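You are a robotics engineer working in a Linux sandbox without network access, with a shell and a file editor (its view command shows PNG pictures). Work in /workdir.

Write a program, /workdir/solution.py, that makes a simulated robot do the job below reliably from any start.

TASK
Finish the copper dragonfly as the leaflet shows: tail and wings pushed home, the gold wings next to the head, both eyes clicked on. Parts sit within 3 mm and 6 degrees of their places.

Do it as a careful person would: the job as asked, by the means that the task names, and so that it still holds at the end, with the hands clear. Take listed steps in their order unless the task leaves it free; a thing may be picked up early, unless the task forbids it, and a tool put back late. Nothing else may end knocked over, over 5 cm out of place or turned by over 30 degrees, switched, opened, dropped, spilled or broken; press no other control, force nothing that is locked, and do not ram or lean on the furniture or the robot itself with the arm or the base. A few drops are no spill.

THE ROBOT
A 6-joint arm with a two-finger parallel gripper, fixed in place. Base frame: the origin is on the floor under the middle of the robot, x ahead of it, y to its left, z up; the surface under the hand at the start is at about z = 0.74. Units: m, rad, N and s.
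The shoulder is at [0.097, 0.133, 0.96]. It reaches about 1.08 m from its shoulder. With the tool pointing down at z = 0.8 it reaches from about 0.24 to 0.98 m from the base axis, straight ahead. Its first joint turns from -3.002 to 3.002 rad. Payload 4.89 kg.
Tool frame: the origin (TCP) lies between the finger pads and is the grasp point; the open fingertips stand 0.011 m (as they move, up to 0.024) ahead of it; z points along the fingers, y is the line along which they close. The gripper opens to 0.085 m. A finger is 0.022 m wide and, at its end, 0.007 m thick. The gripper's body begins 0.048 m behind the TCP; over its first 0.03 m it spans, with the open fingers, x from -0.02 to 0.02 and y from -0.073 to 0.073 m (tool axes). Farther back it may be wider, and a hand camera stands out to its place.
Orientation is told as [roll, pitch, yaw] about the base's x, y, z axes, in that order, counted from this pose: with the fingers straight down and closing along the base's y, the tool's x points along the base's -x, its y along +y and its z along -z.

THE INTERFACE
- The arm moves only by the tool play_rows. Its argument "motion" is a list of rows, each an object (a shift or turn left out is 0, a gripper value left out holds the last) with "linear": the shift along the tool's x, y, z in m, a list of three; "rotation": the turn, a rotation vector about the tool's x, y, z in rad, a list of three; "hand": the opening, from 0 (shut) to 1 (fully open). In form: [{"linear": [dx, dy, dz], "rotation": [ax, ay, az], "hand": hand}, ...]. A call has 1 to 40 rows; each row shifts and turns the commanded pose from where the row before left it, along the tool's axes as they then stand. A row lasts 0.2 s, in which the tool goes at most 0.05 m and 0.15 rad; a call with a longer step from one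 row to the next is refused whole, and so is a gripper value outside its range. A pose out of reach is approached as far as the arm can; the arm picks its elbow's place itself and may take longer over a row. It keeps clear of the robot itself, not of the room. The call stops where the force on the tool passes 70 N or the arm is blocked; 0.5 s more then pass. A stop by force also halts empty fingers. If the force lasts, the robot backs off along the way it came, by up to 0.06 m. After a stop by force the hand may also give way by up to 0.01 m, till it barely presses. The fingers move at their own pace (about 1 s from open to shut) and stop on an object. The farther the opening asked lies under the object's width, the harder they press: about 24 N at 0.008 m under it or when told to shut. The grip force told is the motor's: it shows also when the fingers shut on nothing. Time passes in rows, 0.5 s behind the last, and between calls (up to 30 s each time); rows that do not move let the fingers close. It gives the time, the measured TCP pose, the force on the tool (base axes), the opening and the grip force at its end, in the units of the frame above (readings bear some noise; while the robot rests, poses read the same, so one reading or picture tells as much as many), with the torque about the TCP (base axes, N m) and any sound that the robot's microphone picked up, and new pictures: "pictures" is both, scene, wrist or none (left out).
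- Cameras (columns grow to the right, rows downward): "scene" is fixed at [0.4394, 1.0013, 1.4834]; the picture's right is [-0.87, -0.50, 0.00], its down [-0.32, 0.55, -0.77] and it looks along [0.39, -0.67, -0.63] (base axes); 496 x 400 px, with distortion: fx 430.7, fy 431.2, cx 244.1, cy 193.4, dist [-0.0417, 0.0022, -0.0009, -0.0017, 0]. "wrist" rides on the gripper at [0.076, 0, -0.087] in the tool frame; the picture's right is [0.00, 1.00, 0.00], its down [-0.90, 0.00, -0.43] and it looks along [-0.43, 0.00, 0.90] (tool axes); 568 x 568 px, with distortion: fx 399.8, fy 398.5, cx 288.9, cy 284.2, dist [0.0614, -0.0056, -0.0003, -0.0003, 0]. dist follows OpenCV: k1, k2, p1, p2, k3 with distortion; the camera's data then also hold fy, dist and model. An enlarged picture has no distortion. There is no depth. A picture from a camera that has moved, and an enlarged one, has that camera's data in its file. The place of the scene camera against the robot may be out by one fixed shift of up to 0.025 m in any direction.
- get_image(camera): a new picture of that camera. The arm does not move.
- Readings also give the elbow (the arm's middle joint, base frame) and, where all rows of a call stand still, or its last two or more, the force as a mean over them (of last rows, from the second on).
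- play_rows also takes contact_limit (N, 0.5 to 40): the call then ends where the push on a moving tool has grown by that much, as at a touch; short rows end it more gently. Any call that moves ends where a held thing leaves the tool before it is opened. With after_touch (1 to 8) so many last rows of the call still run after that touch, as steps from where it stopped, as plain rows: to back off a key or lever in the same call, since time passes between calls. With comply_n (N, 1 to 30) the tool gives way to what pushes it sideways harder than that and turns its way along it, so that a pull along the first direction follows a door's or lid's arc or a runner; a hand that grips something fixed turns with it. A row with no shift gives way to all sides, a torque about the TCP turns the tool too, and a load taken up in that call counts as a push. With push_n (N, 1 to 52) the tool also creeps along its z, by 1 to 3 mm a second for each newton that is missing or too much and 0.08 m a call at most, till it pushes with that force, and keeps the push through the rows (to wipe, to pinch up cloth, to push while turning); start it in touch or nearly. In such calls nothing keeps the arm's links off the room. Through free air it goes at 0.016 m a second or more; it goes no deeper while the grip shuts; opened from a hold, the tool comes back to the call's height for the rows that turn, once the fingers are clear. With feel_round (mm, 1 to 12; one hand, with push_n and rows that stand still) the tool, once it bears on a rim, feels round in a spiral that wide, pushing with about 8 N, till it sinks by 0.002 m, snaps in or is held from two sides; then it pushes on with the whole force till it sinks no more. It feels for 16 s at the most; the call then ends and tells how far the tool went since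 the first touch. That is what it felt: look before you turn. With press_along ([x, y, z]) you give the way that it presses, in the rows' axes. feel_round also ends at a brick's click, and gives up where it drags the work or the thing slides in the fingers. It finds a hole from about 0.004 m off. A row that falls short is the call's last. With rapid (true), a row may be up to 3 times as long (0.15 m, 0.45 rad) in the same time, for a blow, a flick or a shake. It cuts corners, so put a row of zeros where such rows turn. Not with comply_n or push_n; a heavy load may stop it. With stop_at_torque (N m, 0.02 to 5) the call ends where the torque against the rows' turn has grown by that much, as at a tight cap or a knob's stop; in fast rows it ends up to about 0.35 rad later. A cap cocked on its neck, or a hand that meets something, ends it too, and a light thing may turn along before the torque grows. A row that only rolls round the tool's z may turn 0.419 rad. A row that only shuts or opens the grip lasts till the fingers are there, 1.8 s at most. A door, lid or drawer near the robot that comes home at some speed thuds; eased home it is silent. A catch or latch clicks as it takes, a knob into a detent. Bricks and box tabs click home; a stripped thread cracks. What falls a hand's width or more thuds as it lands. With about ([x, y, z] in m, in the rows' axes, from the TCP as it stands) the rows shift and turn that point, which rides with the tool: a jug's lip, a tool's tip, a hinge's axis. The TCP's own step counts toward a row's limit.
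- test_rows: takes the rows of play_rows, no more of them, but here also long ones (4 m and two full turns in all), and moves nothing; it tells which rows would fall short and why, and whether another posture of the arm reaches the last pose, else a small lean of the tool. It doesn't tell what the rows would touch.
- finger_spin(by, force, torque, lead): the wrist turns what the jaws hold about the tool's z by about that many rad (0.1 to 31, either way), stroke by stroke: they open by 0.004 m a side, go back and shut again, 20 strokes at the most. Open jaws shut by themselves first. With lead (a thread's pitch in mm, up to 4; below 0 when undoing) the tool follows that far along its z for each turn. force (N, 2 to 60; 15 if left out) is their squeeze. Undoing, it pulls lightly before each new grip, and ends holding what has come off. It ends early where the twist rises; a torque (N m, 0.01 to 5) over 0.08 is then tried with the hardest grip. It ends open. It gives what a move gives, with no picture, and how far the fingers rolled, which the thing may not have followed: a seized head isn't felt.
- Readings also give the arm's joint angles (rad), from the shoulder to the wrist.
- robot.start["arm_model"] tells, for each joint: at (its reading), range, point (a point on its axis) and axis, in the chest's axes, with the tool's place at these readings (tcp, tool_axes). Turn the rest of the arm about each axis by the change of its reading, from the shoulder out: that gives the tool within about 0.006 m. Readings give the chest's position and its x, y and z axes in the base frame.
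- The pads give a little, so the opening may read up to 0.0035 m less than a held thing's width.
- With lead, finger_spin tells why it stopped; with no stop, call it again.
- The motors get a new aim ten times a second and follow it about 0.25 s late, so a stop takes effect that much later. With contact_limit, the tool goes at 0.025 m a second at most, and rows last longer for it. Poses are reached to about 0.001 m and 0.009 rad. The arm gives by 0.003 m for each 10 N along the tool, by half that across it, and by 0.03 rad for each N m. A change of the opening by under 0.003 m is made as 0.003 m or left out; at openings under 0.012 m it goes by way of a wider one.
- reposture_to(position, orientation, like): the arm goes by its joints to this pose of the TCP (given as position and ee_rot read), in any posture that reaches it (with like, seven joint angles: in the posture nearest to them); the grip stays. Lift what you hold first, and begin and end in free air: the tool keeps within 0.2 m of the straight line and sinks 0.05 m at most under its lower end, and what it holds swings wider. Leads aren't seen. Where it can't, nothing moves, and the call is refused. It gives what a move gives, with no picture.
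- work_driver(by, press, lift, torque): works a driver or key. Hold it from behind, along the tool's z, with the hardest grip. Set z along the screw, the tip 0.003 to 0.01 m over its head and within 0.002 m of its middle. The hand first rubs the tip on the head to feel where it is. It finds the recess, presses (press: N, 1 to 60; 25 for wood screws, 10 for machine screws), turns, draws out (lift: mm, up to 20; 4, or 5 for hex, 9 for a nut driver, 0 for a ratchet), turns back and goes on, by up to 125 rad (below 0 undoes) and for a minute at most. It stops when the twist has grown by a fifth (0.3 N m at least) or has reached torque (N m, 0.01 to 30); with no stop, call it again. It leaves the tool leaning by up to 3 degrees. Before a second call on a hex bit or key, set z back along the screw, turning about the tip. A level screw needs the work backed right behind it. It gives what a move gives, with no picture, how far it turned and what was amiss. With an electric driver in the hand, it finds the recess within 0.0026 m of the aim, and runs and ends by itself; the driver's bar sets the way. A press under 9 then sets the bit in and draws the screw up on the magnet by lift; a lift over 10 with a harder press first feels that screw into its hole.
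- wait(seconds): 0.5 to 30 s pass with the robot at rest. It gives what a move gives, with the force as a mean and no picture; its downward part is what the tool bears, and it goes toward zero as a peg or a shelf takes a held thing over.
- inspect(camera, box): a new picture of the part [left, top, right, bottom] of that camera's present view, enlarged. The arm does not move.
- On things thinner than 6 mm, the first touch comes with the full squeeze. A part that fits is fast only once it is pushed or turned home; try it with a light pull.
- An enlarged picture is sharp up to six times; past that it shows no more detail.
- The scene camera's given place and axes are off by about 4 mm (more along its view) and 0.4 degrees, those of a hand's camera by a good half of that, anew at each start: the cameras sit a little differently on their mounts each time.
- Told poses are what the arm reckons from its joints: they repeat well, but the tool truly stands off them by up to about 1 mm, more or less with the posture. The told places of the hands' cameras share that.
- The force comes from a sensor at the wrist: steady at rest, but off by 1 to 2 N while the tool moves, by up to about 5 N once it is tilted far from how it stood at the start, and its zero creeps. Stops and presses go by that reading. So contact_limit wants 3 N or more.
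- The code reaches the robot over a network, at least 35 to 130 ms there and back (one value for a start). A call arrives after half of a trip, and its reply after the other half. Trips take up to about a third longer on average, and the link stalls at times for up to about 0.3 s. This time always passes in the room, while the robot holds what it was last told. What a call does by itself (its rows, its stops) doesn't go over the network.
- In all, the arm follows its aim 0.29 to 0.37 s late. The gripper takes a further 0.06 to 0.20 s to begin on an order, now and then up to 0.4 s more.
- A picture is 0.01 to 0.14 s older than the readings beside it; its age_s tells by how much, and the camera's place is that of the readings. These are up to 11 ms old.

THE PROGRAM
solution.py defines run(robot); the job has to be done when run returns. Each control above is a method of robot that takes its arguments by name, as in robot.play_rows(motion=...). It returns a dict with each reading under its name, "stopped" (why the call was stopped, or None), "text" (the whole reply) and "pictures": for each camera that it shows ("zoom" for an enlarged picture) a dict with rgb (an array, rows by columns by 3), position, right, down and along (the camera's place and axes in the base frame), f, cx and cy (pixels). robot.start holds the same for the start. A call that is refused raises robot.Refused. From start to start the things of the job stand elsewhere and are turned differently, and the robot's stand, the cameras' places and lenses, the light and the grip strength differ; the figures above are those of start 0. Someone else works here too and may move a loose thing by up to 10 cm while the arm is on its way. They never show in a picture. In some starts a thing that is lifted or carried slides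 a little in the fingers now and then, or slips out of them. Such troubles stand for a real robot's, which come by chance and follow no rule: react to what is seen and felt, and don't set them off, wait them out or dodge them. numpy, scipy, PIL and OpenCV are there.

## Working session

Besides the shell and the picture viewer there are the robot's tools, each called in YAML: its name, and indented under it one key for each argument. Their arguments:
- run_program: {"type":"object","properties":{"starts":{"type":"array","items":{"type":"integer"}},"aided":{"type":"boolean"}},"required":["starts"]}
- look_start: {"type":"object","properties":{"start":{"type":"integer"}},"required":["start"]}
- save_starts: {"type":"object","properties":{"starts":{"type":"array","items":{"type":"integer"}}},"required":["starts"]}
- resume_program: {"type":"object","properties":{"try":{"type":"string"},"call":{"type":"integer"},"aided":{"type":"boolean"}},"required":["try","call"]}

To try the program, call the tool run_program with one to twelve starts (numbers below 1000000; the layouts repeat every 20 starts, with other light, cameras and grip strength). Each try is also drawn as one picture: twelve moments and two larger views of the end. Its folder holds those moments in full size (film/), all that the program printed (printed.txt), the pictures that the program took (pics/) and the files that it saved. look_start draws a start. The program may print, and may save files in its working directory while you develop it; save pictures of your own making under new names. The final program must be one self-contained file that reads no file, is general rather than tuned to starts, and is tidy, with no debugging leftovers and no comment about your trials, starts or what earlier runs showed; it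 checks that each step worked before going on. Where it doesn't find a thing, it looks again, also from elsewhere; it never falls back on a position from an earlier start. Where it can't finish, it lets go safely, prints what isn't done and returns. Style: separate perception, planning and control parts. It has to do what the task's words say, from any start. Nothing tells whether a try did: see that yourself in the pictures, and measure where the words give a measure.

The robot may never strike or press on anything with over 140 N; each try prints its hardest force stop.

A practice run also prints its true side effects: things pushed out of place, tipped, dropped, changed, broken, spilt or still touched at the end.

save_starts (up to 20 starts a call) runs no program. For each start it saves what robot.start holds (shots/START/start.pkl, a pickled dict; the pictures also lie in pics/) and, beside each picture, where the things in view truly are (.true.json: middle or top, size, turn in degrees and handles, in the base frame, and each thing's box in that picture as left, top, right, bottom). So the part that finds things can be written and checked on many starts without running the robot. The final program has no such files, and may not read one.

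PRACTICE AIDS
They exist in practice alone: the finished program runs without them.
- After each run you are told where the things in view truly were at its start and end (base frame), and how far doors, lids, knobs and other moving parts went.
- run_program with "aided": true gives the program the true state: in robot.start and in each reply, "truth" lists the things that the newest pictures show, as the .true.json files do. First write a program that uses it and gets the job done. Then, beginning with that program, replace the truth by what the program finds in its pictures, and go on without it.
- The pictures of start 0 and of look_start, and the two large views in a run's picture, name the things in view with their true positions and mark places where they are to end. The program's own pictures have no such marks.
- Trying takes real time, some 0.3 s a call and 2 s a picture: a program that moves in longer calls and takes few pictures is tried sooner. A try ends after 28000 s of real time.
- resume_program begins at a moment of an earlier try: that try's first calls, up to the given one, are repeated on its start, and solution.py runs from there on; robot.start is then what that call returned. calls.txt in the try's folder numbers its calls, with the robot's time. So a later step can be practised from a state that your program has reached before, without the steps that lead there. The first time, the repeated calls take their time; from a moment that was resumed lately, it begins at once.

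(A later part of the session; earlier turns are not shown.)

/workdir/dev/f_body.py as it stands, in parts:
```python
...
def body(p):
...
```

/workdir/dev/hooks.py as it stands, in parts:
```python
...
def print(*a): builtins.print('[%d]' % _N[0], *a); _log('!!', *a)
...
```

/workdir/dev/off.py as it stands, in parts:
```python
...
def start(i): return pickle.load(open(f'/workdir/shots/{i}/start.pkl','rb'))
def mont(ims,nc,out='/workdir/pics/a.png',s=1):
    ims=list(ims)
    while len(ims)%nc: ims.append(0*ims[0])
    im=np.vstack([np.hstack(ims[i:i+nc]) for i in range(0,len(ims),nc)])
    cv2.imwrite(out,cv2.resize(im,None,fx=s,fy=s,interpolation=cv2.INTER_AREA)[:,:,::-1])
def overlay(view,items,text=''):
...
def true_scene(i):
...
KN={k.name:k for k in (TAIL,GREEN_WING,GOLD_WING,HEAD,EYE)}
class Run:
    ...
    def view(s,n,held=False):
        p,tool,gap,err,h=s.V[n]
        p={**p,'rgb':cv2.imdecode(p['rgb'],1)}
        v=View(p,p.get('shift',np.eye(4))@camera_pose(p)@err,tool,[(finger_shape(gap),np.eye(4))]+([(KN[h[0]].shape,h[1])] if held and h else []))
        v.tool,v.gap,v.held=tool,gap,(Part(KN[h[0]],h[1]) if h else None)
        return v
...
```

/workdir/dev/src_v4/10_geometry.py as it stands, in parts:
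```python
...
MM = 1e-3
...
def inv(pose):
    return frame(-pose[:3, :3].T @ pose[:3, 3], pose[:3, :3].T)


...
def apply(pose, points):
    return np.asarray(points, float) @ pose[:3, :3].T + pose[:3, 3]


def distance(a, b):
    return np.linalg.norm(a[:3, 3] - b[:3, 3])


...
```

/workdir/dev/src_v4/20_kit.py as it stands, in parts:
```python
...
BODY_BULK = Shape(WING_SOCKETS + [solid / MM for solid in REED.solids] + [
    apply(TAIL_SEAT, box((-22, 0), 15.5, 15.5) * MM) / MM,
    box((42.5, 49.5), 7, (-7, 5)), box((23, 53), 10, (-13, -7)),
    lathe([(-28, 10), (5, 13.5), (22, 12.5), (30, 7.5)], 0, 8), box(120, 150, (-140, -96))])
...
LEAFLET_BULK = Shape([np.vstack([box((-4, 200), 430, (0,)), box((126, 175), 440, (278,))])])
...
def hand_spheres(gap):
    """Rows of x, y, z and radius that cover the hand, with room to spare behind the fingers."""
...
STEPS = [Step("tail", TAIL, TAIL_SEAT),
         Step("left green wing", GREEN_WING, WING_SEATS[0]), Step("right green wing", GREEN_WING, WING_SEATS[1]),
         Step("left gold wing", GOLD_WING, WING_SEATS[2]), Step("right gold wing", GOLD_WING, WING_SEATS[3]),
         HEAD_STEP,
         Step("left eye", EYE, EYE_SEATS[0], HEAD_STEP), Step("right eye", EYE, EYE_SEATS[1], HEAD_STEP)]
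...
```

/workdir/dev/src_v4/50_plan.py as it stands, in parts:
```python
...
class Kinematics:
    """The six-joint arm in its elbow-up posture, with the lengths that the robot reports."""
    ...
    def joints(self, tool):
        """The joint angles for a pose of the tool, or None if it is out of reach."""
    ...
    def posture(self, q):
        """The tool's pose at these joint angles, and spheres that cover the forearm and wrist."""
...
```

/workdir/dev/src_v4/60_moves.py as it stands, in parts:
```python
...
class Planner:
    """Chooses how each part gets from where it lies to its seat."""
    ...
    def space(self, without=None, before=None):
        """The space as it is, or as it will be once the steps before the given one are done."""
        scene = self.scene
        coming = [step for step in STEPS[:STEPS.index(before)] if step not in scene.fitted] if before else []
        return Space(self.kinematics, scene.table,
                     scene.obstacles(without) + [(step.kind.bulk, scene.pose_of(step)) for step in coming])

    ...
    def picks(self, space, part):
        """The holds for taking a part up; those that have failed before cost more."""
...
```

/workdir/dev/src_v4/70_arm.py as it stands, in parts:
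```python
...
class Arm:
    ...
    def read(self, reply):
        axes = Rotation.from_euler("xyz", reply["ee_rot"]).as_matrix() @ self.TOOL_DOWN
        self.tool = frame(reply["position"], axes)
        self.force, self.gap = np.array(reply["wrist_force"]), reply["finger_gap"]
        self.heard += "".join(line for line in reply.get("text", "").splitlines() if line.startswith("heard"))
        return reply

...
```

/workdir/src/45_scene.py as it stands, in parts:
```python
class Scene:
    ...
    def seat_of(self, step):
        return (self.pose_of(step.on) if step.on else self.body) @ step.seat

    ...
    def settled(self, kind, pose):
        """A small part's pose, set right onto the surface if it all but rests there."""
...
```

```bash
cd /workdir && cat src/30_fit.py src/40_survey.py
```

```text
# ======================================================================================
# Perception
# ======================================================================================

ARM_ERROR = 0.15 * MM   # the weight given to the told poses when views from several places are joined
DEPTH_ERROR = 1.5 * MM  # how much nearer or farther than it is a glossy thing may look


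def camera_pose(picture):
    axes = np.c_[picture["right"], picture["down"], picture["along"]]
    return frame(picture["position"], Rotation.from_matrix(axes).as_matrix())


def disc(radius):
    return cv2.getStructuringElement(cv2.MORPH_ELLIPSE, (2 * radius + 1,) * 2)


class View:
    """A wrist picture as a pinhole camera gives it; `in_hand` lists the shapes that ride with the tool."""

    def __init__(self, picture, camera, tool, in_hand):
        self.f, self.centre = picture["f"], np.array([picture["cx"], picture["cy"]])
        self.rgb = np.ascontiguousarray(picture["rgb"], np.uint8)
        self.size = np.array(self.rgb.shape[1::-1])
        self.border = 6
        if picture.get("dist") is not None:
            ideal = np.array([[self.f, 0, self.centre[0]], [0, self.f, self.centre[1]], [0, 0, 1]])
            lens = ideal.copy()
            lens[1, 1] = picture["fy"]
            maps = cv2.initUndistortRectifyMap(lens, np.array(picture["dist"], float), None, ideal,
                                               tuple(map(int, self.size)), cv2.CV_32FC1)
            self.rgb = cv2.remap(self.rgb, *maps, cv2.INTER_LINEAR, borderMode=cv2.BORDER_REPLICATE)
            self.border = 16
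        self.smooth = cv2.GaussianBlur(self.rgb.astype(np.float32), (0, 0), 0.9)
        self.camera, self.tool = camera, tool
        self.hand = [(shape, tool @ pose) for shape, pose in in_hand]

    def pinhole(self, points):
        return points[..., :2] / np.maximum(points[..., 2:], 1e-3) * self.f + self.centre

    def project(self, points):
        return self.pinhole(apply(inv(self.camera), points))

    def rays(self, pixels):
        flat = (np.asarray(pixels, float) - self.centre) / self.f
        return np.concatenate([flat, np.ones_like(flat[..., :1])], -1) @ self.camera[:3, :3].T

    def on_level(self, pixels, height):
        """Where the pixels' rays meet a level plane."""
        rays = self.rays(pixels)
        return self.camera[:3, 3] + rays * (height - self.camera[2, 3]) / np.minimum(rays[..., 2:], -1e-3)

    def shows(self, points):
        """Which points lie in the picture and are not behind the hand."""
        pixels = self.project(points)
        inside = ((pixels > self.border) & (pixels < self.size - 1 - self.border)).all(1)
        return inside & ~screened(self.hand, self.camera[:3, 3], points, 0.7 * MM)

    def covered(self, things, margin):
        """A mask of the pixels that the things take up, grown by a margin in pixels."""
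        mask = np.zeros(self.rgb.shape[:2], np.uint8)
        for shape, pose in things:
            for solid in shape.solids:
                pixels = np.clip(self.project(apply(pose, solid)), -9000, 9000)
                cv2.fillConvexPoly(mask, cv2.convexHull(pixels.astype(np.int32)), 1)
        return cv2.dilate(mask, disc(margin)) > 0

    def pixel_size(self, point):
        return max(apply(inv(self.camera), point)[2], 0.03) / self.f

    def outline(self, shape, pose, screens=(), spacing=5):
        """The shape's visible edge points (in its own frame), their pixels and their normals."""
        eye = self.camera[:3, 3]
        step = spacing * self.pixel_size(pose[:3, 3])
        points, tangents = shape.outline(apply(inv(pose), eye), step)
        placed = apply(pose, points)
        seen = self.shows(placed) & ~screened(screens, eye, placed)
        pixels = self.project(placed[seen])
        along = unit(self.project(apply(pose, (points + 0.1 * MM * tangents)[seen])) - pixels)
        return points[seen], pixels, along[:, ::-1] * (-1, 1)

    def edges_near(self, pixels, normals, reach, keep=4):
        """Offsets along the normals of the strongest sharp edges; soft shading does not count."""
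        steps = np.arange(-reach - 5, reach + 6)
        across = pixels[:, None] + steps[:, None] * normals[:, None]
        profile = 0
        for slide in range(-2, 3):
            at = (across + slide * normals[:, None, ::-1] * (-1, 1)).astype(np.float32)
            profile = profile + cv2.remap(self.smooth, at, None, cv2.INTER_LINEAR, borderMode=cv2.BORDER_REPLICATE) / 5
        slope = (profile[:, 2:] - profile[:, :-2]) / 2
        here, around = slope[:, 3:-3], (slope[:, :-6] + slope[:, 6:]) / 2
        steep = np.linalg.norm(here, axis=2)
        sharp = np.minimum(((here - around) * here).sum(2) / (steep + 1e-6), steep)[:, 1:-1]
        before, peak, after = steep[:, :-2], steep[:, 1:-1], steep[:, 2:]
        is_edge = ((peak >= before) & (peak > after) & (sharp > 1.2) & (sharp > 0.4 * peak)
                   & (sharp > 0.15 * sharp.max(1, keepdims=True)))
        offsets = steps[5:-5] + 0.5 * (before - after) / np.minimum(before - 2 * peak + after, -1e-6)
        best = np.argsort(-sharp * is_edge, axis=1)[:, :keep]
        return np.take_along_axis(np.where(is_edge, offsets, 1e3), best, 1)


@dataclass
class Fit:
    pose: np.ndarray
    score: float  # the share of the visible outline that lies on edges in the pictures


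SURE, FOUND, LIKELY = 0.75, 0.66, 0.55  # scores; a thing is found anew at a higher one than it is tracked


def best_of(fits):
    return max(fits, key=lambda fit: fit.score)


def align(shape, views, place, unknowns, reach, screens=()):
    """Moves a shape's outline onto the edges in the views.

    place(x) gives the shape's pose as each view sees it; x is scaled to its prior's spread.
    Returns x and the share of the outline that met an edge.
    """
    x, score = np.zeros(unknowns), 0.0
    first = np.clip(reach / views[0].pixel_size(place(x)[0][:3, 3]), 4, 60)
    for span in np.r_[np.geomspace(first, 4, 6), 4].round().astype(int):
        poses = place(x)
        nudged = [place(x + 0.01 * nudge) for nudge in np.eye(unknowns)]
        slopes, offsets = [], []
        for k, view in enumerate(views):
            points, pixels, normals = view.outline(shape, poses[k], screens)
            if len(points):
                offsets.append(view.edges_near(pixels, normals, span))
                slopes.append(np.stack([((view.project(apply(n[k], points)) - pixels) * normals).sum(1)
                                        for n in nudged], 1) / 0.01)
        if sum(map(len, offsets)) < 12:
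            return x, 0.0
        slopes, offsets, step = np.vstack(slopes), np.vstack(offsets), np.zeros(unknowns)
        for limit in np.maximum(span * 0.85 ** np.arange(8), 1.5):
            misses = offsets - (slopes @ step)[:, None]
            miss = misses[np.arange(len(misses)), np.abs(misses).argmin(1)]
            weighted = slopes.T * np.clip(1 - (miss / limit) ** 2, 0, 1) ** 2 / limit ** 2
            step = np.linalg.solve(weighted @ slopes + np.eye(unknowns), weighted @ (miss + slopes @ step) - x)
        x, score = x + step, float(np.mean(np.abs(miss) < 1.3))
    return x, score


def refine(shape, pose, views, spread, reach, axes=np.eye(3), pivot=None, screens=()):
    """The pose near the given one that fits the views.

    spread: how far it may be off along and about the axes, in millimetres and degrees.
    """
    if pivot is None:
        pivot = apply(pose, shape.middle)
    about, scale = frame(pivot, axes), np.array(spread) * np.repeat([MM, DEG], 3)
    local, sight = inv(about) @ pose, unit(pivot - views[0].camera[:3, 3])

    def moved(x):
        return about @ twist(x[:6] * scale) @ local

    def place(x):
        common = moved(x)
        return [frame(shift) @ common for shift in (sight * x[6] * DEPTH_ERROR, *x[7:].reshape(-1, 3) * ARM_ERROR)]

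    x, score = align(shape, views, place, 4 + 3 * len(views), reach, screens)
    return Fit(rigid(moved(x)), score)


def track(shape, pose, view, spread, screens):
    """A known thing's pose, corrected by a view if enough of the thing shows in it."""
    if len(view.outline(shape, pose, screens)[0]) < 40:
        return Fit(pose, 1.0)
    return refine(shape, pose, [view], spread, 4 * MM, screens=screens)


class EdgeMap:
    """A shrunken view's edges, sorted by direction and widened, for matching whole outlines."""

    SHRINK, BINS, PAD = 3, 12, 92

    def __init__(self, view):
        self.view = view
        small = cv2.resize(view.smooth, None, fx=1 / self.SHRINK, fy=1 / self.SHRINK, interpolation=cv2.INTER_AREA)
        small = np.log(small + 20)
        du, dv = (cv2.Sobel(small, cv2.CV_32F, *order) / 8 for order in ((1, 0), (0, 1)))
        uu, vv, uv = (du * du).sum(2), (dv * dv).sum(2), (du * dv).sum(2)
        strength, angle = (uu + vv) / (uu + vv + 0.05 ** 2), np.arctan2(2 * uv, uu - vv) / 2
        self.layers = []
        for k in range(self.BINS):
            layer = (strength * np.cos(angle - k * np.pi / self.BINS) ** 12).astype(np.float32)
            self.layers.append(np.pad(cv2.GaussianBlur(cv2.dilate(layer, np.ones((3, 3))), (0, 0), 1), self.PAD))

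    def match(self, shape, pose, reach, screens):
        """How well the outline fits when slid by up to `reach`, and that slide in pixels."""
        _, pixels, normals = self.view.outline(shape, pose, screens, spacing=10)
        if len(pixels) < 8:
            return 0.0, np.zeros(2)
        span = int(min(reach / self.view.pixel_size(pose[:3, 3]) / self.SHRINK, self.PAD - 2)) + 1
        bins = np.round(np.arctan2(normals[:, 1], normals[:, 0]) / np.pi * self.BINS).astype(int) % self.BINS
        cells = ((pixels + 0.5) / self.SHRINK).astype(int) + self.PAD - span
        votes = sum(self.layers[k][v:v + 2 * span + 1, u:u + 2 * span + 1] for k, (u, v) in zip(bins, cells))
        row, column = np.unravel_index(votes.argmax(), votes.shape)
        return votes.max() / len(pixels), (np.array([column, row]) - span) * self.SHRINK


def propose(shape, view, attitudes, spot, reach, screens=(), count=4):
    """The likeliest poses near a spot, from attitudes (a height and a turn each) slid on the level."""
    edges, found = EdgeMap(view), []
    pixel = view.project(spot)
    for attitude in attitudes:
        centre = apply(attitude, shape.middle)
        guess = frame(view.on_level(pixel, centre[2]) - centre) @ attitude
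        score, slide = edges.match(shape, guess, reach, screens)
        found.append(Fit(frame(view.on_level(pixel + slide, centre[2]) - centre) @ attitude, score))
    return sorted(found, key=lambda fit: -fit.score)[:count]


def spot_body(view, attitudes, spot, fitted_to=lambda pose: ()):
    """The body's pose near a spot, from one view."""
    return best_of(refine(BODY, guess.pose, [view], (5, 5, 5, 0.1, 0.1, 5), 5 * MM, screens=fitted_to(guess.pose))
                   for guess in propose(BODY, view, attitudes, spot, 0.04))


def calibrate(pose, views):
    """The body's pose and the error in the camera's mounting, from views from several sides."""
    attitudes = [frame(Z * rise * MM) @ pose for rise in either_way(8, 16)]
    singles = [spot_body(view, attitudes, apply(pose, BODY.middle)) for view in views]
    equations = np.vstack([np.c_[np.eye(3), -view.camera[:3, :3], (fit.pose - pose)[:3, 3]]
                           for view, fit in zip(views, singles) if fit.score > LIKELY] + [0.05 * np.eye(6, 7)])
    rough = np.linalg.lstsq(equations[:, :6], equations[:, 6], rcond=None)[0]
    body_spread = np.r_[[5 * MM] * 3, 0.1 * DEG, 0.1 * DEG, 3 * DEG]
    mount_spread = np.repeat([3 * MM, 0.3 * DEG], 3)

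    def unpack(x):
        return (frame(rough[:3]) @ pose @ twist(x[:6] * body_spread), frame(rough[3:]) @ twist(x[6:12] * mount_spread),
                x[12:].reshape(-1, 3) * ARM_ERROR)

    def place(x):
        body, error, shifts = unpack(x)
        return [v.camera @ inv(frame(shift) @ v.camera @ error) @ body for v, shift in zip(views, shifts)]

    x, score = align(BODY, views, place, 12 + 3 * len(views), 5 * MM)
    body, error, _ = unpack(x)
    return Fit(body, score), error


def colour_masks(view, table_colour):
    """Sorts the pixels by their colour as compared with the table's."""
    tone = np.log((view.smooth + 8) / (table_colour + 8)).astype(np.float32)
    red, yellow, light = tone[..., 0] - tone[..., 1], tone[..., 1] - tone[..., 2], tone.mean(2)
    grey = (np.abs(red) < 0.11) & (yellow > -0.15) & (yellow < 0.2)
    blank = cv2.morphologyEx(light, cv2.MORPH_CLOSE, disc(3))
    printed = cv2.dilate((grey & (blank - light > 0.08) & (blank > 0.4)).astype(np.uint8), disc(32)) > 0
    paper = cv2.morphologyEx((grey & (light > 0.28) & printed).astype(np.uint8), cv2.MORPH_CLOSE, disc(8)) > 0
    return {"gold": (red > 0.2) & (yellow > 0.55),
            "green": (red < -0.18) & (yellow > 0),
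            "copper": (red > 0.29) & (yellow > 0.1) & (yellow < 0.55) & (yellow < 1.3 * red),
            "blue": (yellow < -0.22) & (red < -0.15),
            "wood": (red > 0.09) & (red < 0.29) & (yellow > 0.18) & (yellow < 0.55) & (light > 0),
            "stone": grey & (light > 0.17),
            "paper": paper,
            "table": (red > -0.15) & (red < 0.08) & (yellow > -0.17) & (yellow < 0.1) & (light < 0.35)}


def lattice(xs, ys, z):
    return np.array([(x, y, z) for x in xs for y in ys]) * MM


def rim(half_x, half_y, z):
    steps = np.linspace(-0.8, 0.8, 5)
    return np.vstack([lattice((-half_x, half_x), steps * half_y, z), lattice(steps * half_x, (-half_y, half_y), z)])


class Survey:
    """Wide views of the table, and where in them the things roughly are."""

    CELL = 5 * MM
    GRID = np.stack(np.meshgrid(np.arange(0.2, 1.45, CELL), np.arange(-0.7, 1.1, CELL), [0], indexing="ij"), -1)[:, :, 0]

    # A pattern's rows: a colour, points on one level that should (or should not) show it, and a weight.
    LEAFLET = [*(("paper", lattice([z / 2], np.linspace(-200, 200, 11), z), 0.2) for z in (10, 40, 100, 170)),
               *(("paper", lattice([z / 2], (-260, -225, 225, 260), z), -0.1) for z in (10, 40, 100)),
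               ("table", lattice((-12, -30), np.linspace(-200, 200, 9), 0), 0.15),
               ("paper", lattice((-12, -30), np.linspace(-200, 200, 9), 0), -0.25),
               ("table", lattice([5], np.linspace(-200, 200, 11), 10), -0.3)]
    BOARD = [("wood", lattice((-76, -40, 0, 40, 76), (-110, -45, 45, 110), 18), 1),
             ("wood", rim(97, 130, 18), -0.7)]
    BODY = [("stone", rim(50, 65, 44), 0.5), ("stone", rim(82, 97, 44), -0.4),
            ("copper", lattice((-16, -8, 0, 8, 16), (-5, 5), 145), 0.5)]

    def __init__(self, views, table, table_colour=None):
        self.views, self.table = views, table
        if table_colour is None:
            table_colour = np.median(np.vstack([self.middle_band(view) for view in views]), axis=0)
        self.table_colour = table_colour
        self.masks = [colour_masks(view, table_colour) for view in views]
        self.open = [~view.covered(view.hand, 6) for view in views]

    @staticmethod
    def middle_band(view):
        rows = len(view.smooth)
        return view.smooth[rows // 4:rows * 4 // 7].reshape(-1, 3)

    def layer(self, colour, height):
        """A map of a level: the share of the views that show the colour at each cell; 0.5 if unseen."""
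        hits = seen = 0
        for view, masks, open_ in zip(self.views, self.masks, self.open):
            pixels = view.project(self.GRID + Z * (self.table + height)).astype(np.float32)
            hits = hits + cv2.remap((open_ & masks[colour]).astype(np.float32), pixels, None, cv2.INTER_LINEAR)
            seen = seen + cv2.remap(open_.astype(np.float32), pixels, None, cv2.INTER_LINEAR)
        return (hits + 0.01) / (seen + 0.02)

    def match(self, pattern, count, turned_by=90):
        """The places on the table, well apart, where the pattern fits best."""
        rows, columns = self.GRID.shape[:2]
        pad, yaws = 60, np.arange(-turned_by, turned_by, 2) * DEG
        votes = np.zeros((len(yaws), rows, columns), np.float32)
        for colour, points, weight in pattern:
            layer = np.pad(self.layer(colour, points[0, 2]), pad) * (weight / len(points))
            for vote, yaw in zip(votes, yaws):
                for i, j, _ in np.round(apply(turn(Z * yaw), points) / self.CELL).astype(int) + pad:
                    vote += layer[i:i + rows, j:j + columns]
        found = []
        for _ in range(count):
            k, i, j = np.unravel_index(votes.argmax(), votes.shape)
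            found.append(Fit(frame(self.GRID[i, j] + Z * self.table) @ turn(Z * yaws[k]), float(votes[k, i, j])))
            votes[:, np.linalg.norm(self.GRID - self.GRID[i, j], axis=2) < 0.16] = -1
        return found

    def fixtures(self, pattern, shape, count, turned_by=90):
        """The poses of big things that stand flat on the table, fitted to their colour's border."""
        views = [copy.copy(view) for view in self.views]
        for view, masks in zip(views, self.masks):
            view.smooth = cv2.GaussianBlur(np.dstack([masks[pattern[0][0]]] * 3) * np.float32(255), (0, 0), 1.2)
        return [refine(shape, fit.pose, views, (6, 6, 0.1, 0.01, 0.01, 3), 15 * MM).pose
                for fit in self.match(pattern, count, turned_by) if fit.score > 0.35]

    def table_middle(self):
        """The middle of the table-sized patch that shows the most of the table's colour."""
        window = tuple(int(cells) for cells in TABLE_SIZE[::-1] / self.CELL)
        votes = cv2.blur(self.layer("table", 0), window, borderType=cv2.BORDER_CONSTANT)
        return self.GRID.reshape(-1, 3)[votes.argmax(), :2]

    def leaflets(self):
        """The leaflet, which faces the robot's side of the table."""
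        return [(LEAFLET_BULK, pose) for pose in self.fixtures(self.LEAFLET, SHEET, 1, turned_by=50)]

    def boards(self, before):
        """The boards. The gold wing on one tells where its posts are; else they are as before."""
        gold, found = self.GRID[self.layer("gold", RACK_HEIGHT) > 0.55], []
        for pose in self.fixtures(self.BOARD, BOARD, 2):
            blade = apply(inv(pose), gold)[:, :2]
            blade = blade[(np.abs(blade) < BOARD.corners.max(0)[:2]).all(1)]
            if before:
                bulk, old = min(before, key=lambda board: distance(board[1], pose))
                flipped = old[:3, 0] @ pose[:3, 0] < 0
            elif len(blade) > 30:
                x, y = np.median(blade, axis=0)
                bulk, flipped = board_bulk(-1 if x * y > 0 else 1), y > 0
            else:
                bulk, flipped = BOARD, False
            found.append((bulk, pose @ turn(Z * np.pi * flipped)))
        return found

    def bodies(self):
        return [fit.pose[:3, 3] + Z * BODY_HEIGHT for fit in self.match(self.BODY, 3)]

    def spots(self, colour, height, known, hub):
        """The patches of a colour that the known things don't explain: big, bright and near the hub first."""
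        found = []
        for view, masks, open_ in zip(self.views, self.masks, self.open):
            mask = (masks[colour] & open_ & ~view.covered(known, 4)).astype(np.uint8)
            mask = cv2.morphologyEx(cv2.morphologyEx(mask, cv2.MORPH_OPEN, disc(1)), cv2.MORPH_CLOSE, disc(3))
            count, labels, stats, middles = cv2.connectedComponentsWithStats(mask)
            for label in range(1, count):
                spot, pixels = view.on_level(middles[label], self.table + height), stats[label, cv2.CC_STAT_AREA]
                if pixels >= 12 and 0.3 < np.hypot(*spot[:2]) < 1.2:
                    light = np.log((view.smooth[labels == label] + 8) / (self.table_colour + 8)).mean()
                    width = np.sqrt(pixels) * view.pixel_size(spot)
                    found.append((np.linalg.norm(spot - hub) / 0.4 - 4 * min(light + 0.2, 0) - np.log(width), spot))
        return [spot for _, spot in sorted(found, key=lambda patch: patch[0])]

    def cloud(self, kind, spot, known):
        """The biggest lump of points near the spot that the views show in the part's colour only."""
        steps = np.arange(-0.04 - kind.size * 0.7, 0.04 + kind.size * 0.7, 2 * MM)
        points = np.stack(np.meshgrid(spot[0] + steps, spot[1] + steps, self.table + np.arange(0, 0.2, 2 * MM)), -1)
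        hits = misses = 0
        for view, masks, open_ in zip(self.views, self.masks, self.open):
            pixels = view.project(points.reshape(-1, points.shape[2], 3)).astype(np.float32)
            free = open_ & ~view.covered(known, 3)
            colour = cv2.morphologyEx(masks[kind.colour].astype(np.uint8), cv2.MORPH_CLOSE, disc(5))
            verdict = cv2.remap(free * (colour + 1), pixels, None, cv2.INTER_NEAREST).reshape(points.shape[:3])
            hits, misses = hits + (verdict == 2), misses + (verdict == 1)
        lumps, count = ndimage.label((hits > 1) & (misses == 0), np.ones((3, 3, 3)))
        weights = np.bincount(lumps.ravel(), 4.0 ** hits.ravel())
        return points[lumps == (weights[1:].argmax() + 1 if count else -1)]

    def confirms(self, part):
        """Whether some view shows the part's colour all over the place where it is thought to be."""
        for view, masks, open_ in zip(self.views, self.masks, self.open):
            place = view.covered([(part.kind.shape, part.pose)], 0)
            if view.shows(part.middle[None])[0] and (masks[part.kind.colour] & open_)[place].mean() > 0.55:
                return True
        return False

    def clearings(self, radius):
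        """Points with bare table all round them."""
        bare = cv2.morphologyEx((self.layer("table", 0) > 0.55).astype(np.uint8), cv2.MORPH_CLOSE, disc(1))
        inner = cv2.erode(bare, disc(int(radius / self.CELL)), borderValue=0) > 0
        return self.GRID[::4, ::4][inner[::4, ::4]] + Z * self.table
```

```bash
cd /workdir && cat src/*.py > solution.py && cat dev/end.py && cat dev/t7.py && for s in 2 3 6 10 13 16 18 19; do echo == $s; grep -E "DROP|!!|find_part" runs/027_start$s/log.txt | awk '!seen[$2 $3 $4 $5 $6 $7 $8]++' | tail -8 | cut -c1-200; done
```

```text
import sys,cv2,numpy as np
ims=[cv2.imread(f'/workdir/runs/{r}/film.png')[600:] for r in sys.argv[1:]]
cv2.imwrite('/workdir/pics/b.png',np.vstack(ims))
exec(open('/workdir/dev/off.py').read())
import os
def d(m):
    if m.pick is None: return 'NONE'
    return '%d/%.1f%s'%([*m.part.kind.grasps, *m.part.kind.makeshifts].index(m.pick.grasp),m.cost,'>' if m.stopover else '')
def case(seed,which):
    rng=np.random.default_rng(seed); i=int(rng.integers(20)); sc=true_scene(i); pl=Planner(Kinematics(start(i)),sc)
    st=STEPS[which[int(rng.integers(len(which)))]]; k=st.kind
    for s in STEPS[:STEPS.index(st)]:
        sc.loose.remove(next(p for p in sc.loose if p.kind is s.kind)); sc.fitted[s]=inv(sc.body)@sc.seat_of(s)
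    part=next(p for p in sc.loose if p.kind is k); a=part.middle; b=sc.seat_of(st)[:3,3]
    while True:
        t=rng.random()**1.5; p=a+(b-a)*t+rng.normal(size=3)*.03; p[2]=0
        ri=int(rng.integers(len(k.rests))); lev=max(sc.levels(p,1e-6)); p[2]=lev
        A=turn(Z*rng.random()*6.3)@k.rests[ri]; P=frame(p-apply(A,k.shape.middle)*(1,1,0))@A
        pts=apply(P,k.skin); pts[:,2]=np.maximum(pts[:,2],lev+.001)
        if pl.space(part).room(np.c_[pts,0*pts[:,0]]).min()>0: break
    part.pose=P
    return i,st,ri,lev,part,sc,pl
if __name__=='__main__':
  which=[int(c) for c in sys.argv[1]]
  for seed in range(int(sys.argv[2]),int(sys.argv[3])):
    i,st,ri,lev,part,sc,pl=case(seed,which); t0=time.time(); o=[]; loc=(apply(inv(sc.body),part.middle)/MM)[:2].round()
    for n in range(5):
        m=pl.move(part,st); o.append(d(m))
        if not m.pick: o.append('picks %d seats %d'%(len(find_holds(pl.space(part),st.kind,part.pose,Z*LIFT,st.kind.grasps)),len(seat_holds(pl.space(part),st.kind,sc.seat_of(st),st.kind.grasps))))
        if not m.stopover: break
        part.pose=m.stopover.pose
    print(seed,'L%d'%i,st.name,'r%d'%ri,'h%.0f'%((lev-.74)/MM),loc,' '.join(o),'%.0fs'%(time.time()-t0),flush=True)
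== 2
[209] !! lay_down  heard: thud, thudheard: thud
[277] DROP at [688.2 198.5 986.8]
[278] !! Looking again, as the gold wing slipped out of the fingers.
[298] find_part gold wing True s=0.91 n=[234, 224] x7 [740.6 168.7 770.7] [724.9 179.5 782.8] z [-0.3, 0.41, 0.86]
[312] DROP at [694.8 209.  985.3]
[333] find_part gold wing True s=1.00 n=[202] x7 [795.7 160.  770.7] [794.2 158.4 744.6] z [-0.03, 0.02, 1.0]
[365] !! Looking again, as the right gold wing is out of reach.
[600] !! Not done: right gold wing, head, left eye, right eye.
== 3
[55] find_part eye True s=1.00 n=[65] x7 [575.9 213.9 755. ] [583.9 208.1 748.2] z [0.0, -0.0, 1.0]
[97] DROP at [687.4 237.2 984.6]
[98] !! Looking again, as the green wing slipped out of the fingers.
[120] find_part green wing True s=0.90 n=[216, 188, 229] x22 [648.6 262.2 769.9] [659.4 254.4 770.7] z [-0.43, -0.21, -0.88]
[134] DROP at [678.7 241.8 850.2]
[155] find_part green wing True s=0.93 n=[179, 204] x7 [655.7 284.2 769.9] [689.  278.6 744.3] z [-0.03, 0.01, 1.0]
[193] !! Looking again, as the right green wing is out of reach.
[428] !! Not done: right green wing, left gold wing, right gold wing, head, left eye, right eye.
== 6
[116] find_part tail True s=0.83 n=[259] x7 [808.   62.3 769.6] [815.8  70.  746. ] z [-0.03, -0.07, 1.0]
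[141] find_part tail True s=0.80 n=[231, 242] x7 [ 691.9 -280.   794.3] [ 692.3 -281.4  745.3] z [-0.03, 0.01, 1.0]
[141] !! lay_down  heard: thudheard: thud
[267] DROP at [ 762.4  231.6 1010.2]
[268] !! Looking again, as the gold wing slipped out of the fingers.
[287] find_part gold wing True s=0.97 n=[200] x7 [764.5 261.9 769.6] [784.6 252.4 759. ] z [0.0, -0.0, 1.0]
[289] !! Looking again, as the right gold wing is out of reach.
[506] !! Not done: right gold wing, head, left eye, right eye.
== 10
[226] find_part tail True s=0.95 n=[239] x7 [1143.7 -222.9  770.6] [1167.9 -226.5  746.7] z [-0.03, 0.03, 1.0]
[247] find_part tail True s=0.91 n=[239] x7 [1144.2 -223.8  770.6] [1167.4 -226.6  747.1] z [-0.03, 0.04, 1.0]
[268] find_part tail True s=0.92 n=[240] x7 [1138.3 -226.2  770.6] [1167.4 -226.6  747.1] z [-0.03, 0.01, 1.0]
[289] find_part tail True s=0.91 n=[240] x7 [1143.6 -223.6  770.6] [1167.6 -226.5  747. ] z [-0.03, 0.03, 1.0]
[310] find_part tail True s=0.92 n=[238] x7 [1142.9 -222.3  770.6] [1168.2 -226.3  746.7] z [-0.03, 0.0, 1.0]
[331] find_part tail True s=0.92 n=[236] x7 [1143.8 -222.8  770.6] [1167.9 -226.5  746.8] z [-0.03, 0.0, 1.0]
[352] find_part tail True s=0.92 n=[235] x7 [1142.8 -222.5  770.6] [1168.  -226.7  746.9] z [-0.03, -0.0, 1.0]
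[353] !! Not done: tail, left green wing, right green wing, left gold wing, right gold wing, head, left eye, right eye.
== 13
[355] find_part eye True s=0.88 n=[69] x22 [552.3 200.7 755.2] [541.7 194.4 793.3] z [-0.55, -0.77, -0.32]
[373] DROP at [557.5 -45.4 835.7]
[394] find_part eye True s=0.96 n=[77] x7 [671.4 -25.3 755.2] [672.5 -25.  748.7] z [0.0, 1.0, 0.0]
[412] DROP at [487.1 186.6 940. ]
[413] !! lay_down TROUBLE heard: thudheard: thud
[435] find_part eye True s=0.88 n=[70] x28 [488.5 194.4 755.2] [491.8 195.2 747.9] z [-0.4, -0.41, -0.82]
[439] !! Looking again, as the left eye is out of reach.
[640] !! Not done: left eye, right eye.
== 16
[94] find_part tail True s=0.85 n=[257] x7 [738.7 -69.1 770.2] [739.3 -65.2 773.2] z [-0.0, 0.06, 1.0]
[165] DROP at [657.5 -22.6 877.6]
[166] !! Looking again, as the green wing slipped out of the fingers.
[186] find_part green wing True s=0.92 n=[230] x7 [656.6 -60.4 770.2] [658.7 -40.7 773.3] z [0.0, 0.01, 1.0]
[286] !! Looking again, as the head slipped out of the fingers.
[306] find_part head True s=0.86 n=[200] x7 [721.1 376.5 755.2] [719.  374.8 752. ] z [-0.1, 0.99, 0.05]
[308] !! Looking again, as the head is out of reach.
[525] !! Not done: head, left eye, right eye.
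== 18
[49] find_part eye True s=0.99 n=[68] x7 [800.2 112.9 755. ] [805.9 116.9 746.8] z [-0.0, 0.0, 1.0]
[53] find_part eye True s=0.99 n=[69] x7 [719.3  83.2 755. ] [723.7  81.8 746.8] z [0.0, 0.0, 1.0]
[94] DROP at [ 863.2 -118.   862.3]
[95] !! Looking again, as the green wing slipped out of the fingers.
[115] find_part green wing True s=0.93 n=[225] x7 [ 854.2 -166.1  768.5] [ 857.9 -148.6  773.7] z [0.0, -0.01, 1.0]
[154] find_part green wing True s=0.92 n=[238, 177, 227] x22 [ 879.5 -149.   768.5] [ 884.7 -134.5  766. ] z [0.05, 0.43, -0.9]
[156] !! Looking again, as the left green wing is out of reach.
[355] !! Not done: left green wing, right green wing, left gold wing, right gold wing, head, left eye, right eye.
== 19
[134] !! Looking again, as the tail slipped out of the fingers.
[156] find_part tail True s=0.90 n=[277] x22 [799.2  28.2 769.8] [808.4  22.3 745.5] z [-0.03, 0.04, 1.0]
[184] find_part tail True s=0.83 n=[251] x45 [ 789.6 -280.   746.5] [ 787.3 -287.   745.9] z [-0.03, 0.07, 1.0]
[184] !! lay_down  heard: thud
[286] DROP at [634.7 442.2 877.7]
[287] !! Looking again, as the gold wing slipped out of the fingers.
[307] find_part gold wing True s=0.98 n=[200] x7 [669.3 437.6 769.8] [663.2 435.9 761.5] z [-0.03, 0.01, 1.0]
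[601] !! Not done: head, left eye, right eye.
```

```bash
cd /workdir && cat > dev/t20.py <<'E'
exec(open('/workdir/dev/off.py').read())
ims=[]
for s in (2,3,6,10,13,16,18,19):
    R=Run(f'027_start{s}')
    f=[f for f in R.F if f[0]=='fp' and f[5]>0.66][-1]
    for n in (f[2]+[f[2][0]+2])[:1]:
        if n in R.V: ims.append(overlay(R.view(n),[(KN[f[1]].shape,f[4])],f'{s} {n}'))
    ns=sorted(R.V); n2=ns[ns.index(f[2][0])+1] if len(f[2])==1 else f[2][1]
    ims.append(overlay(R.view(n2),[(KN[f[1]].shape,f[4])],f'{s} {n2}'))
mont(ims,4,s=0.7)
E
OMP_NUM_THREADS=1 python dev/t20.py
```

```text
(no output)
```

View /workdir/pics/a.png

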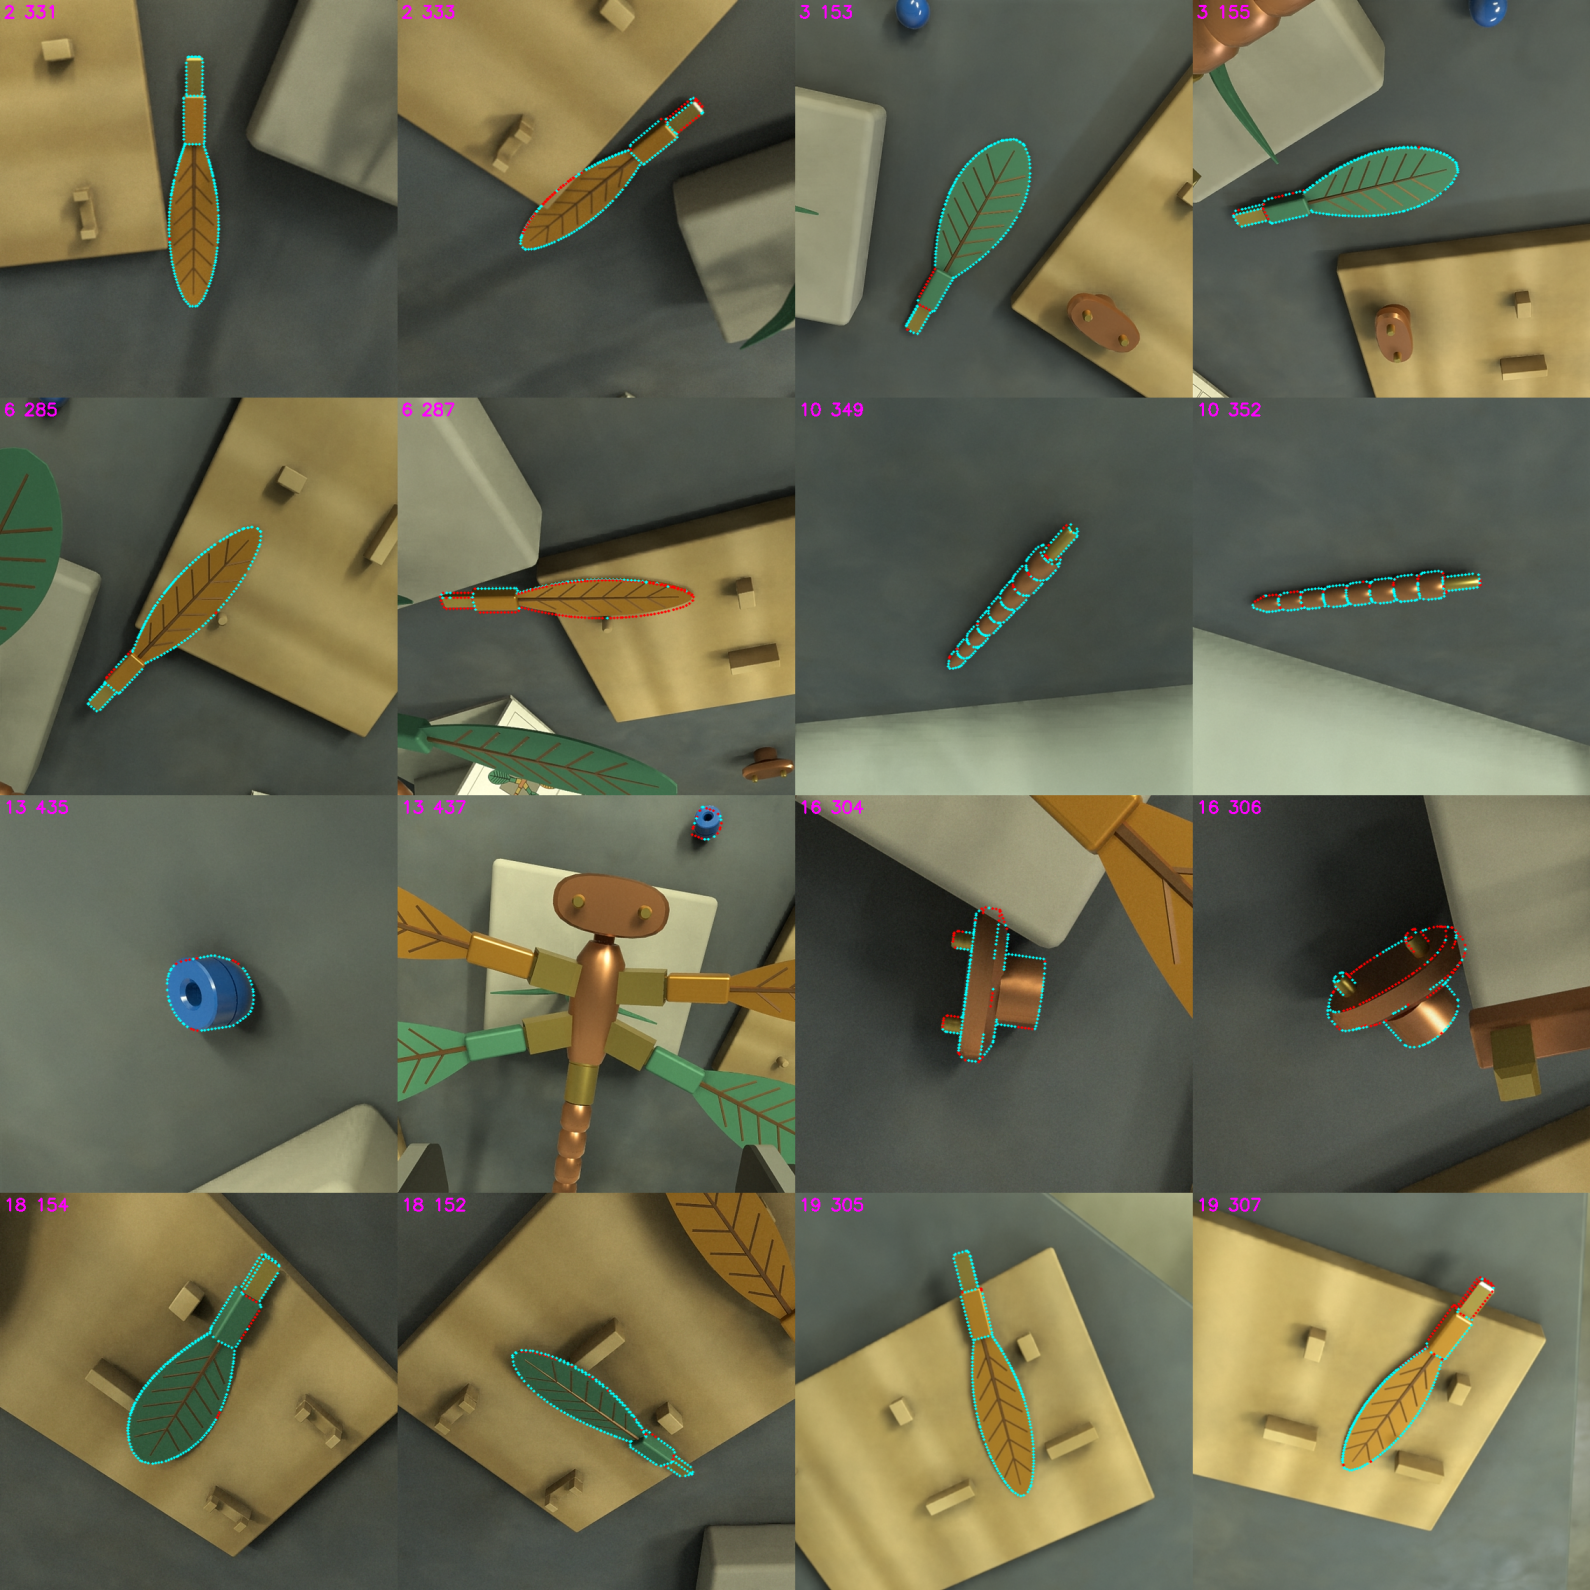

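```bash
cd /workdir && cat > dev/cases.py <<'E'
exec(open('/workdir/dev/off.py').read())
def runcase(name,layout,stepno,nth=-1):
    R=Run(name); sc=true_scene(layout); pl=Planner(Kinematics(start(layout)),sc); st=STEPS[stepno]
    sc.body=[f for f in R.F if f[0] in('tb','fb') and f[5]>0.6][-1][4]; sc.body[2,3]=.88
    for s in STEPS[:stepno]:
        sc.loose.remove(next(p for p in sc.loose if p.kind is s.kind)); sc.fitted[s]=inv(sc.body)@sc.seat_of(s)
    f=[f for f in R.F if f[0]=='fp' and f[5]>0.66 and f[1]==st.kind.name][nth]
    part=min((p for p in sc.loose if p.kind is st.kind),key=lambda p:distance(p.pose,f[4])); part.pose=sc.settled(st.kind,f[4])
    return st,part,sc,pl
CASES=[('027_start2',2,4),('027_start3',3,2),('027_start6',6,4),('027_start10',10,0),('027_start13',13,6),('027_start13',13,6,-2),('027_start16',16,5),('027_start18',18,1),('027_start19',19,5)]
E
cat > dev/t21.py <<'E'
exec(open('/workdir/dev/cases.py').read())
for c in CASES:
    st,part,sc,pl=runcase(*c); k=st.kind; sp=pl.space(part)
    names=['table']+[ {id(BODY_BULK):'body',id(LEAFLET_BULK):'leaf',**{id(q.bulk):q.name for q in KN.values()}}.get(id(sh),'board')+str(j) for sh,_ in sp.obstacles for j in range(len(sh.planes))]
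    res=[]
    for gi,g in enumerate([*k.grasps,*k.makeshifts]):
        for s in k.symmetries:
            tool=part.pose@s@g.tool
            if tool[2,2]>0 or pl.kinematics.joints(tool) is None: continue
            h=hand_spheres(g.width+7*MM); S=np.vstack([np.c_[apply(tool,h[:,:3]),h[:,3]],pl.kinematics.posture(pl.kinematics.joints(tool))[1]])
            H=np.maximum.reduceat(S[:,:3]@sp.planes[:,:3].T+sp.planes[:,3],sp.firsts,axis=1)-S[:,3:]
            a,b=np.unravel_index(H.argmin(),H.shape); res.append((H.min()/MM,gi,names[b],(h[a]/MM).round().tolist() if a<len(h) else 'arm'))
    res.sort(reverse=True)
    print(c,k.name,(apply(inv(sc.body),part.pose[:3,3])/MM).round(),'picks',len(pl.picks(sp,part)))
    for r in res[:2]: print('    %.1f'%r[0],*r[1:])
E
OMP_NUM_THREADS=1 python dev/t21.py; cat dev/slips.py | head -30
```

```text
('027_start2', 2, 4) gold wing [  95.   64. -135.] picks 0
    -1.5 35 body10 [-8.0, 27.0, -26.0, 17.0]
    -2.4 36 body10 [8.0, 48.0, -55.0, 17.0]
('027_start3', 3, 2) green wing [  53.  114. -134.] picks 0
    -2.2 17 body10 [-8.0, -28.0, -26.0, 17.0]
    -2.2 10 body10 [8.0, 28.0, -26.0, 17.0]
('027_start6', 6, 4) gold wing [ -88.  -15. -120.] picks 0
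    -0.2 22 green wing2 arm
    -3.0 23 head2 [8.0, 28.0, -26.0, 17.0]
('027_start10', 10, 0) tail [ 396.  269. -131.] picks 0
    -47.3 37 board6 arm
    -47.3 34 board6 arm
('027_start13', 13, 6) eye [ 106.  -55. -133.] picks 4
    2.7 14 table [-8.0, 16.0, 20.0, 4.0]
    2.7 13 table [8.0, -16.0, 20.0, 4.0]
('027_start13', 13, 6, -2) eye [ -71.  168. -132.] picks 0
    -5.9 16 green wing2 arm
    -6.3 17 board6 [-8.0, -16.0, 20.0, 4.0]
('027_start16', 16, 5) head [  77.   81. -129.] picks 0
    -5.9 74 table [8.0, 18.0, 20.0, 4.0]
    -5.9 73 table [-8.0, -18.0, 20.0, 4.0]
('027_start18', 18, 1) green wing [ -94.  161. -116.] picks 0
    -22.7 55 table arm
    -22.7 59 table arm
('027_start19', 19, 5) head [-120.   60. -129.] picks 0
    -2.6 37 body10 [8.0, -52.0, -43.0, 17.0]
    -4.0 24 body10 [8.0, -56.0, -57.0, 17.0]
import glob,re,sys
for f in sorted(sum([glob.glob(f'/workdir/runs/{p}_start*/log.txt') for p in sys.argv[1:]],[])):
    out=[];cur=None
    for l in open(f):
        m=re.search(r'TAKE (\w+).*? (\d+) cost',l)
        if m: cur=[m[1][:2]+m[2],0,'']; out.append(cur)
        m=re.search(r'held \w+ .* x\d+ \[(.*?)\] \[(.*?)\] gap',l)
        if m and cur:
            t=[float(x) for x in m[1].split()]; r=[float(x) for x in m[2].split()]
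            d=(t[0]**2+t[1]**2+t[2]**2)**.5; a=max(map(abs,r))
            if cur[1] and (d>2 or a>2): cur[2]+='(%.0fmm,%.0fd)'%(d,a)
            cur[1]+=1
        if 'slipped' in l and cur: cur[2]+='!LIFT' if cur[1]==0 else '!CARRY%d'%cur[1]
    print(f.split('/')[3].replace('start',''),' '.join(c[0]+c[2] for c in out))
```

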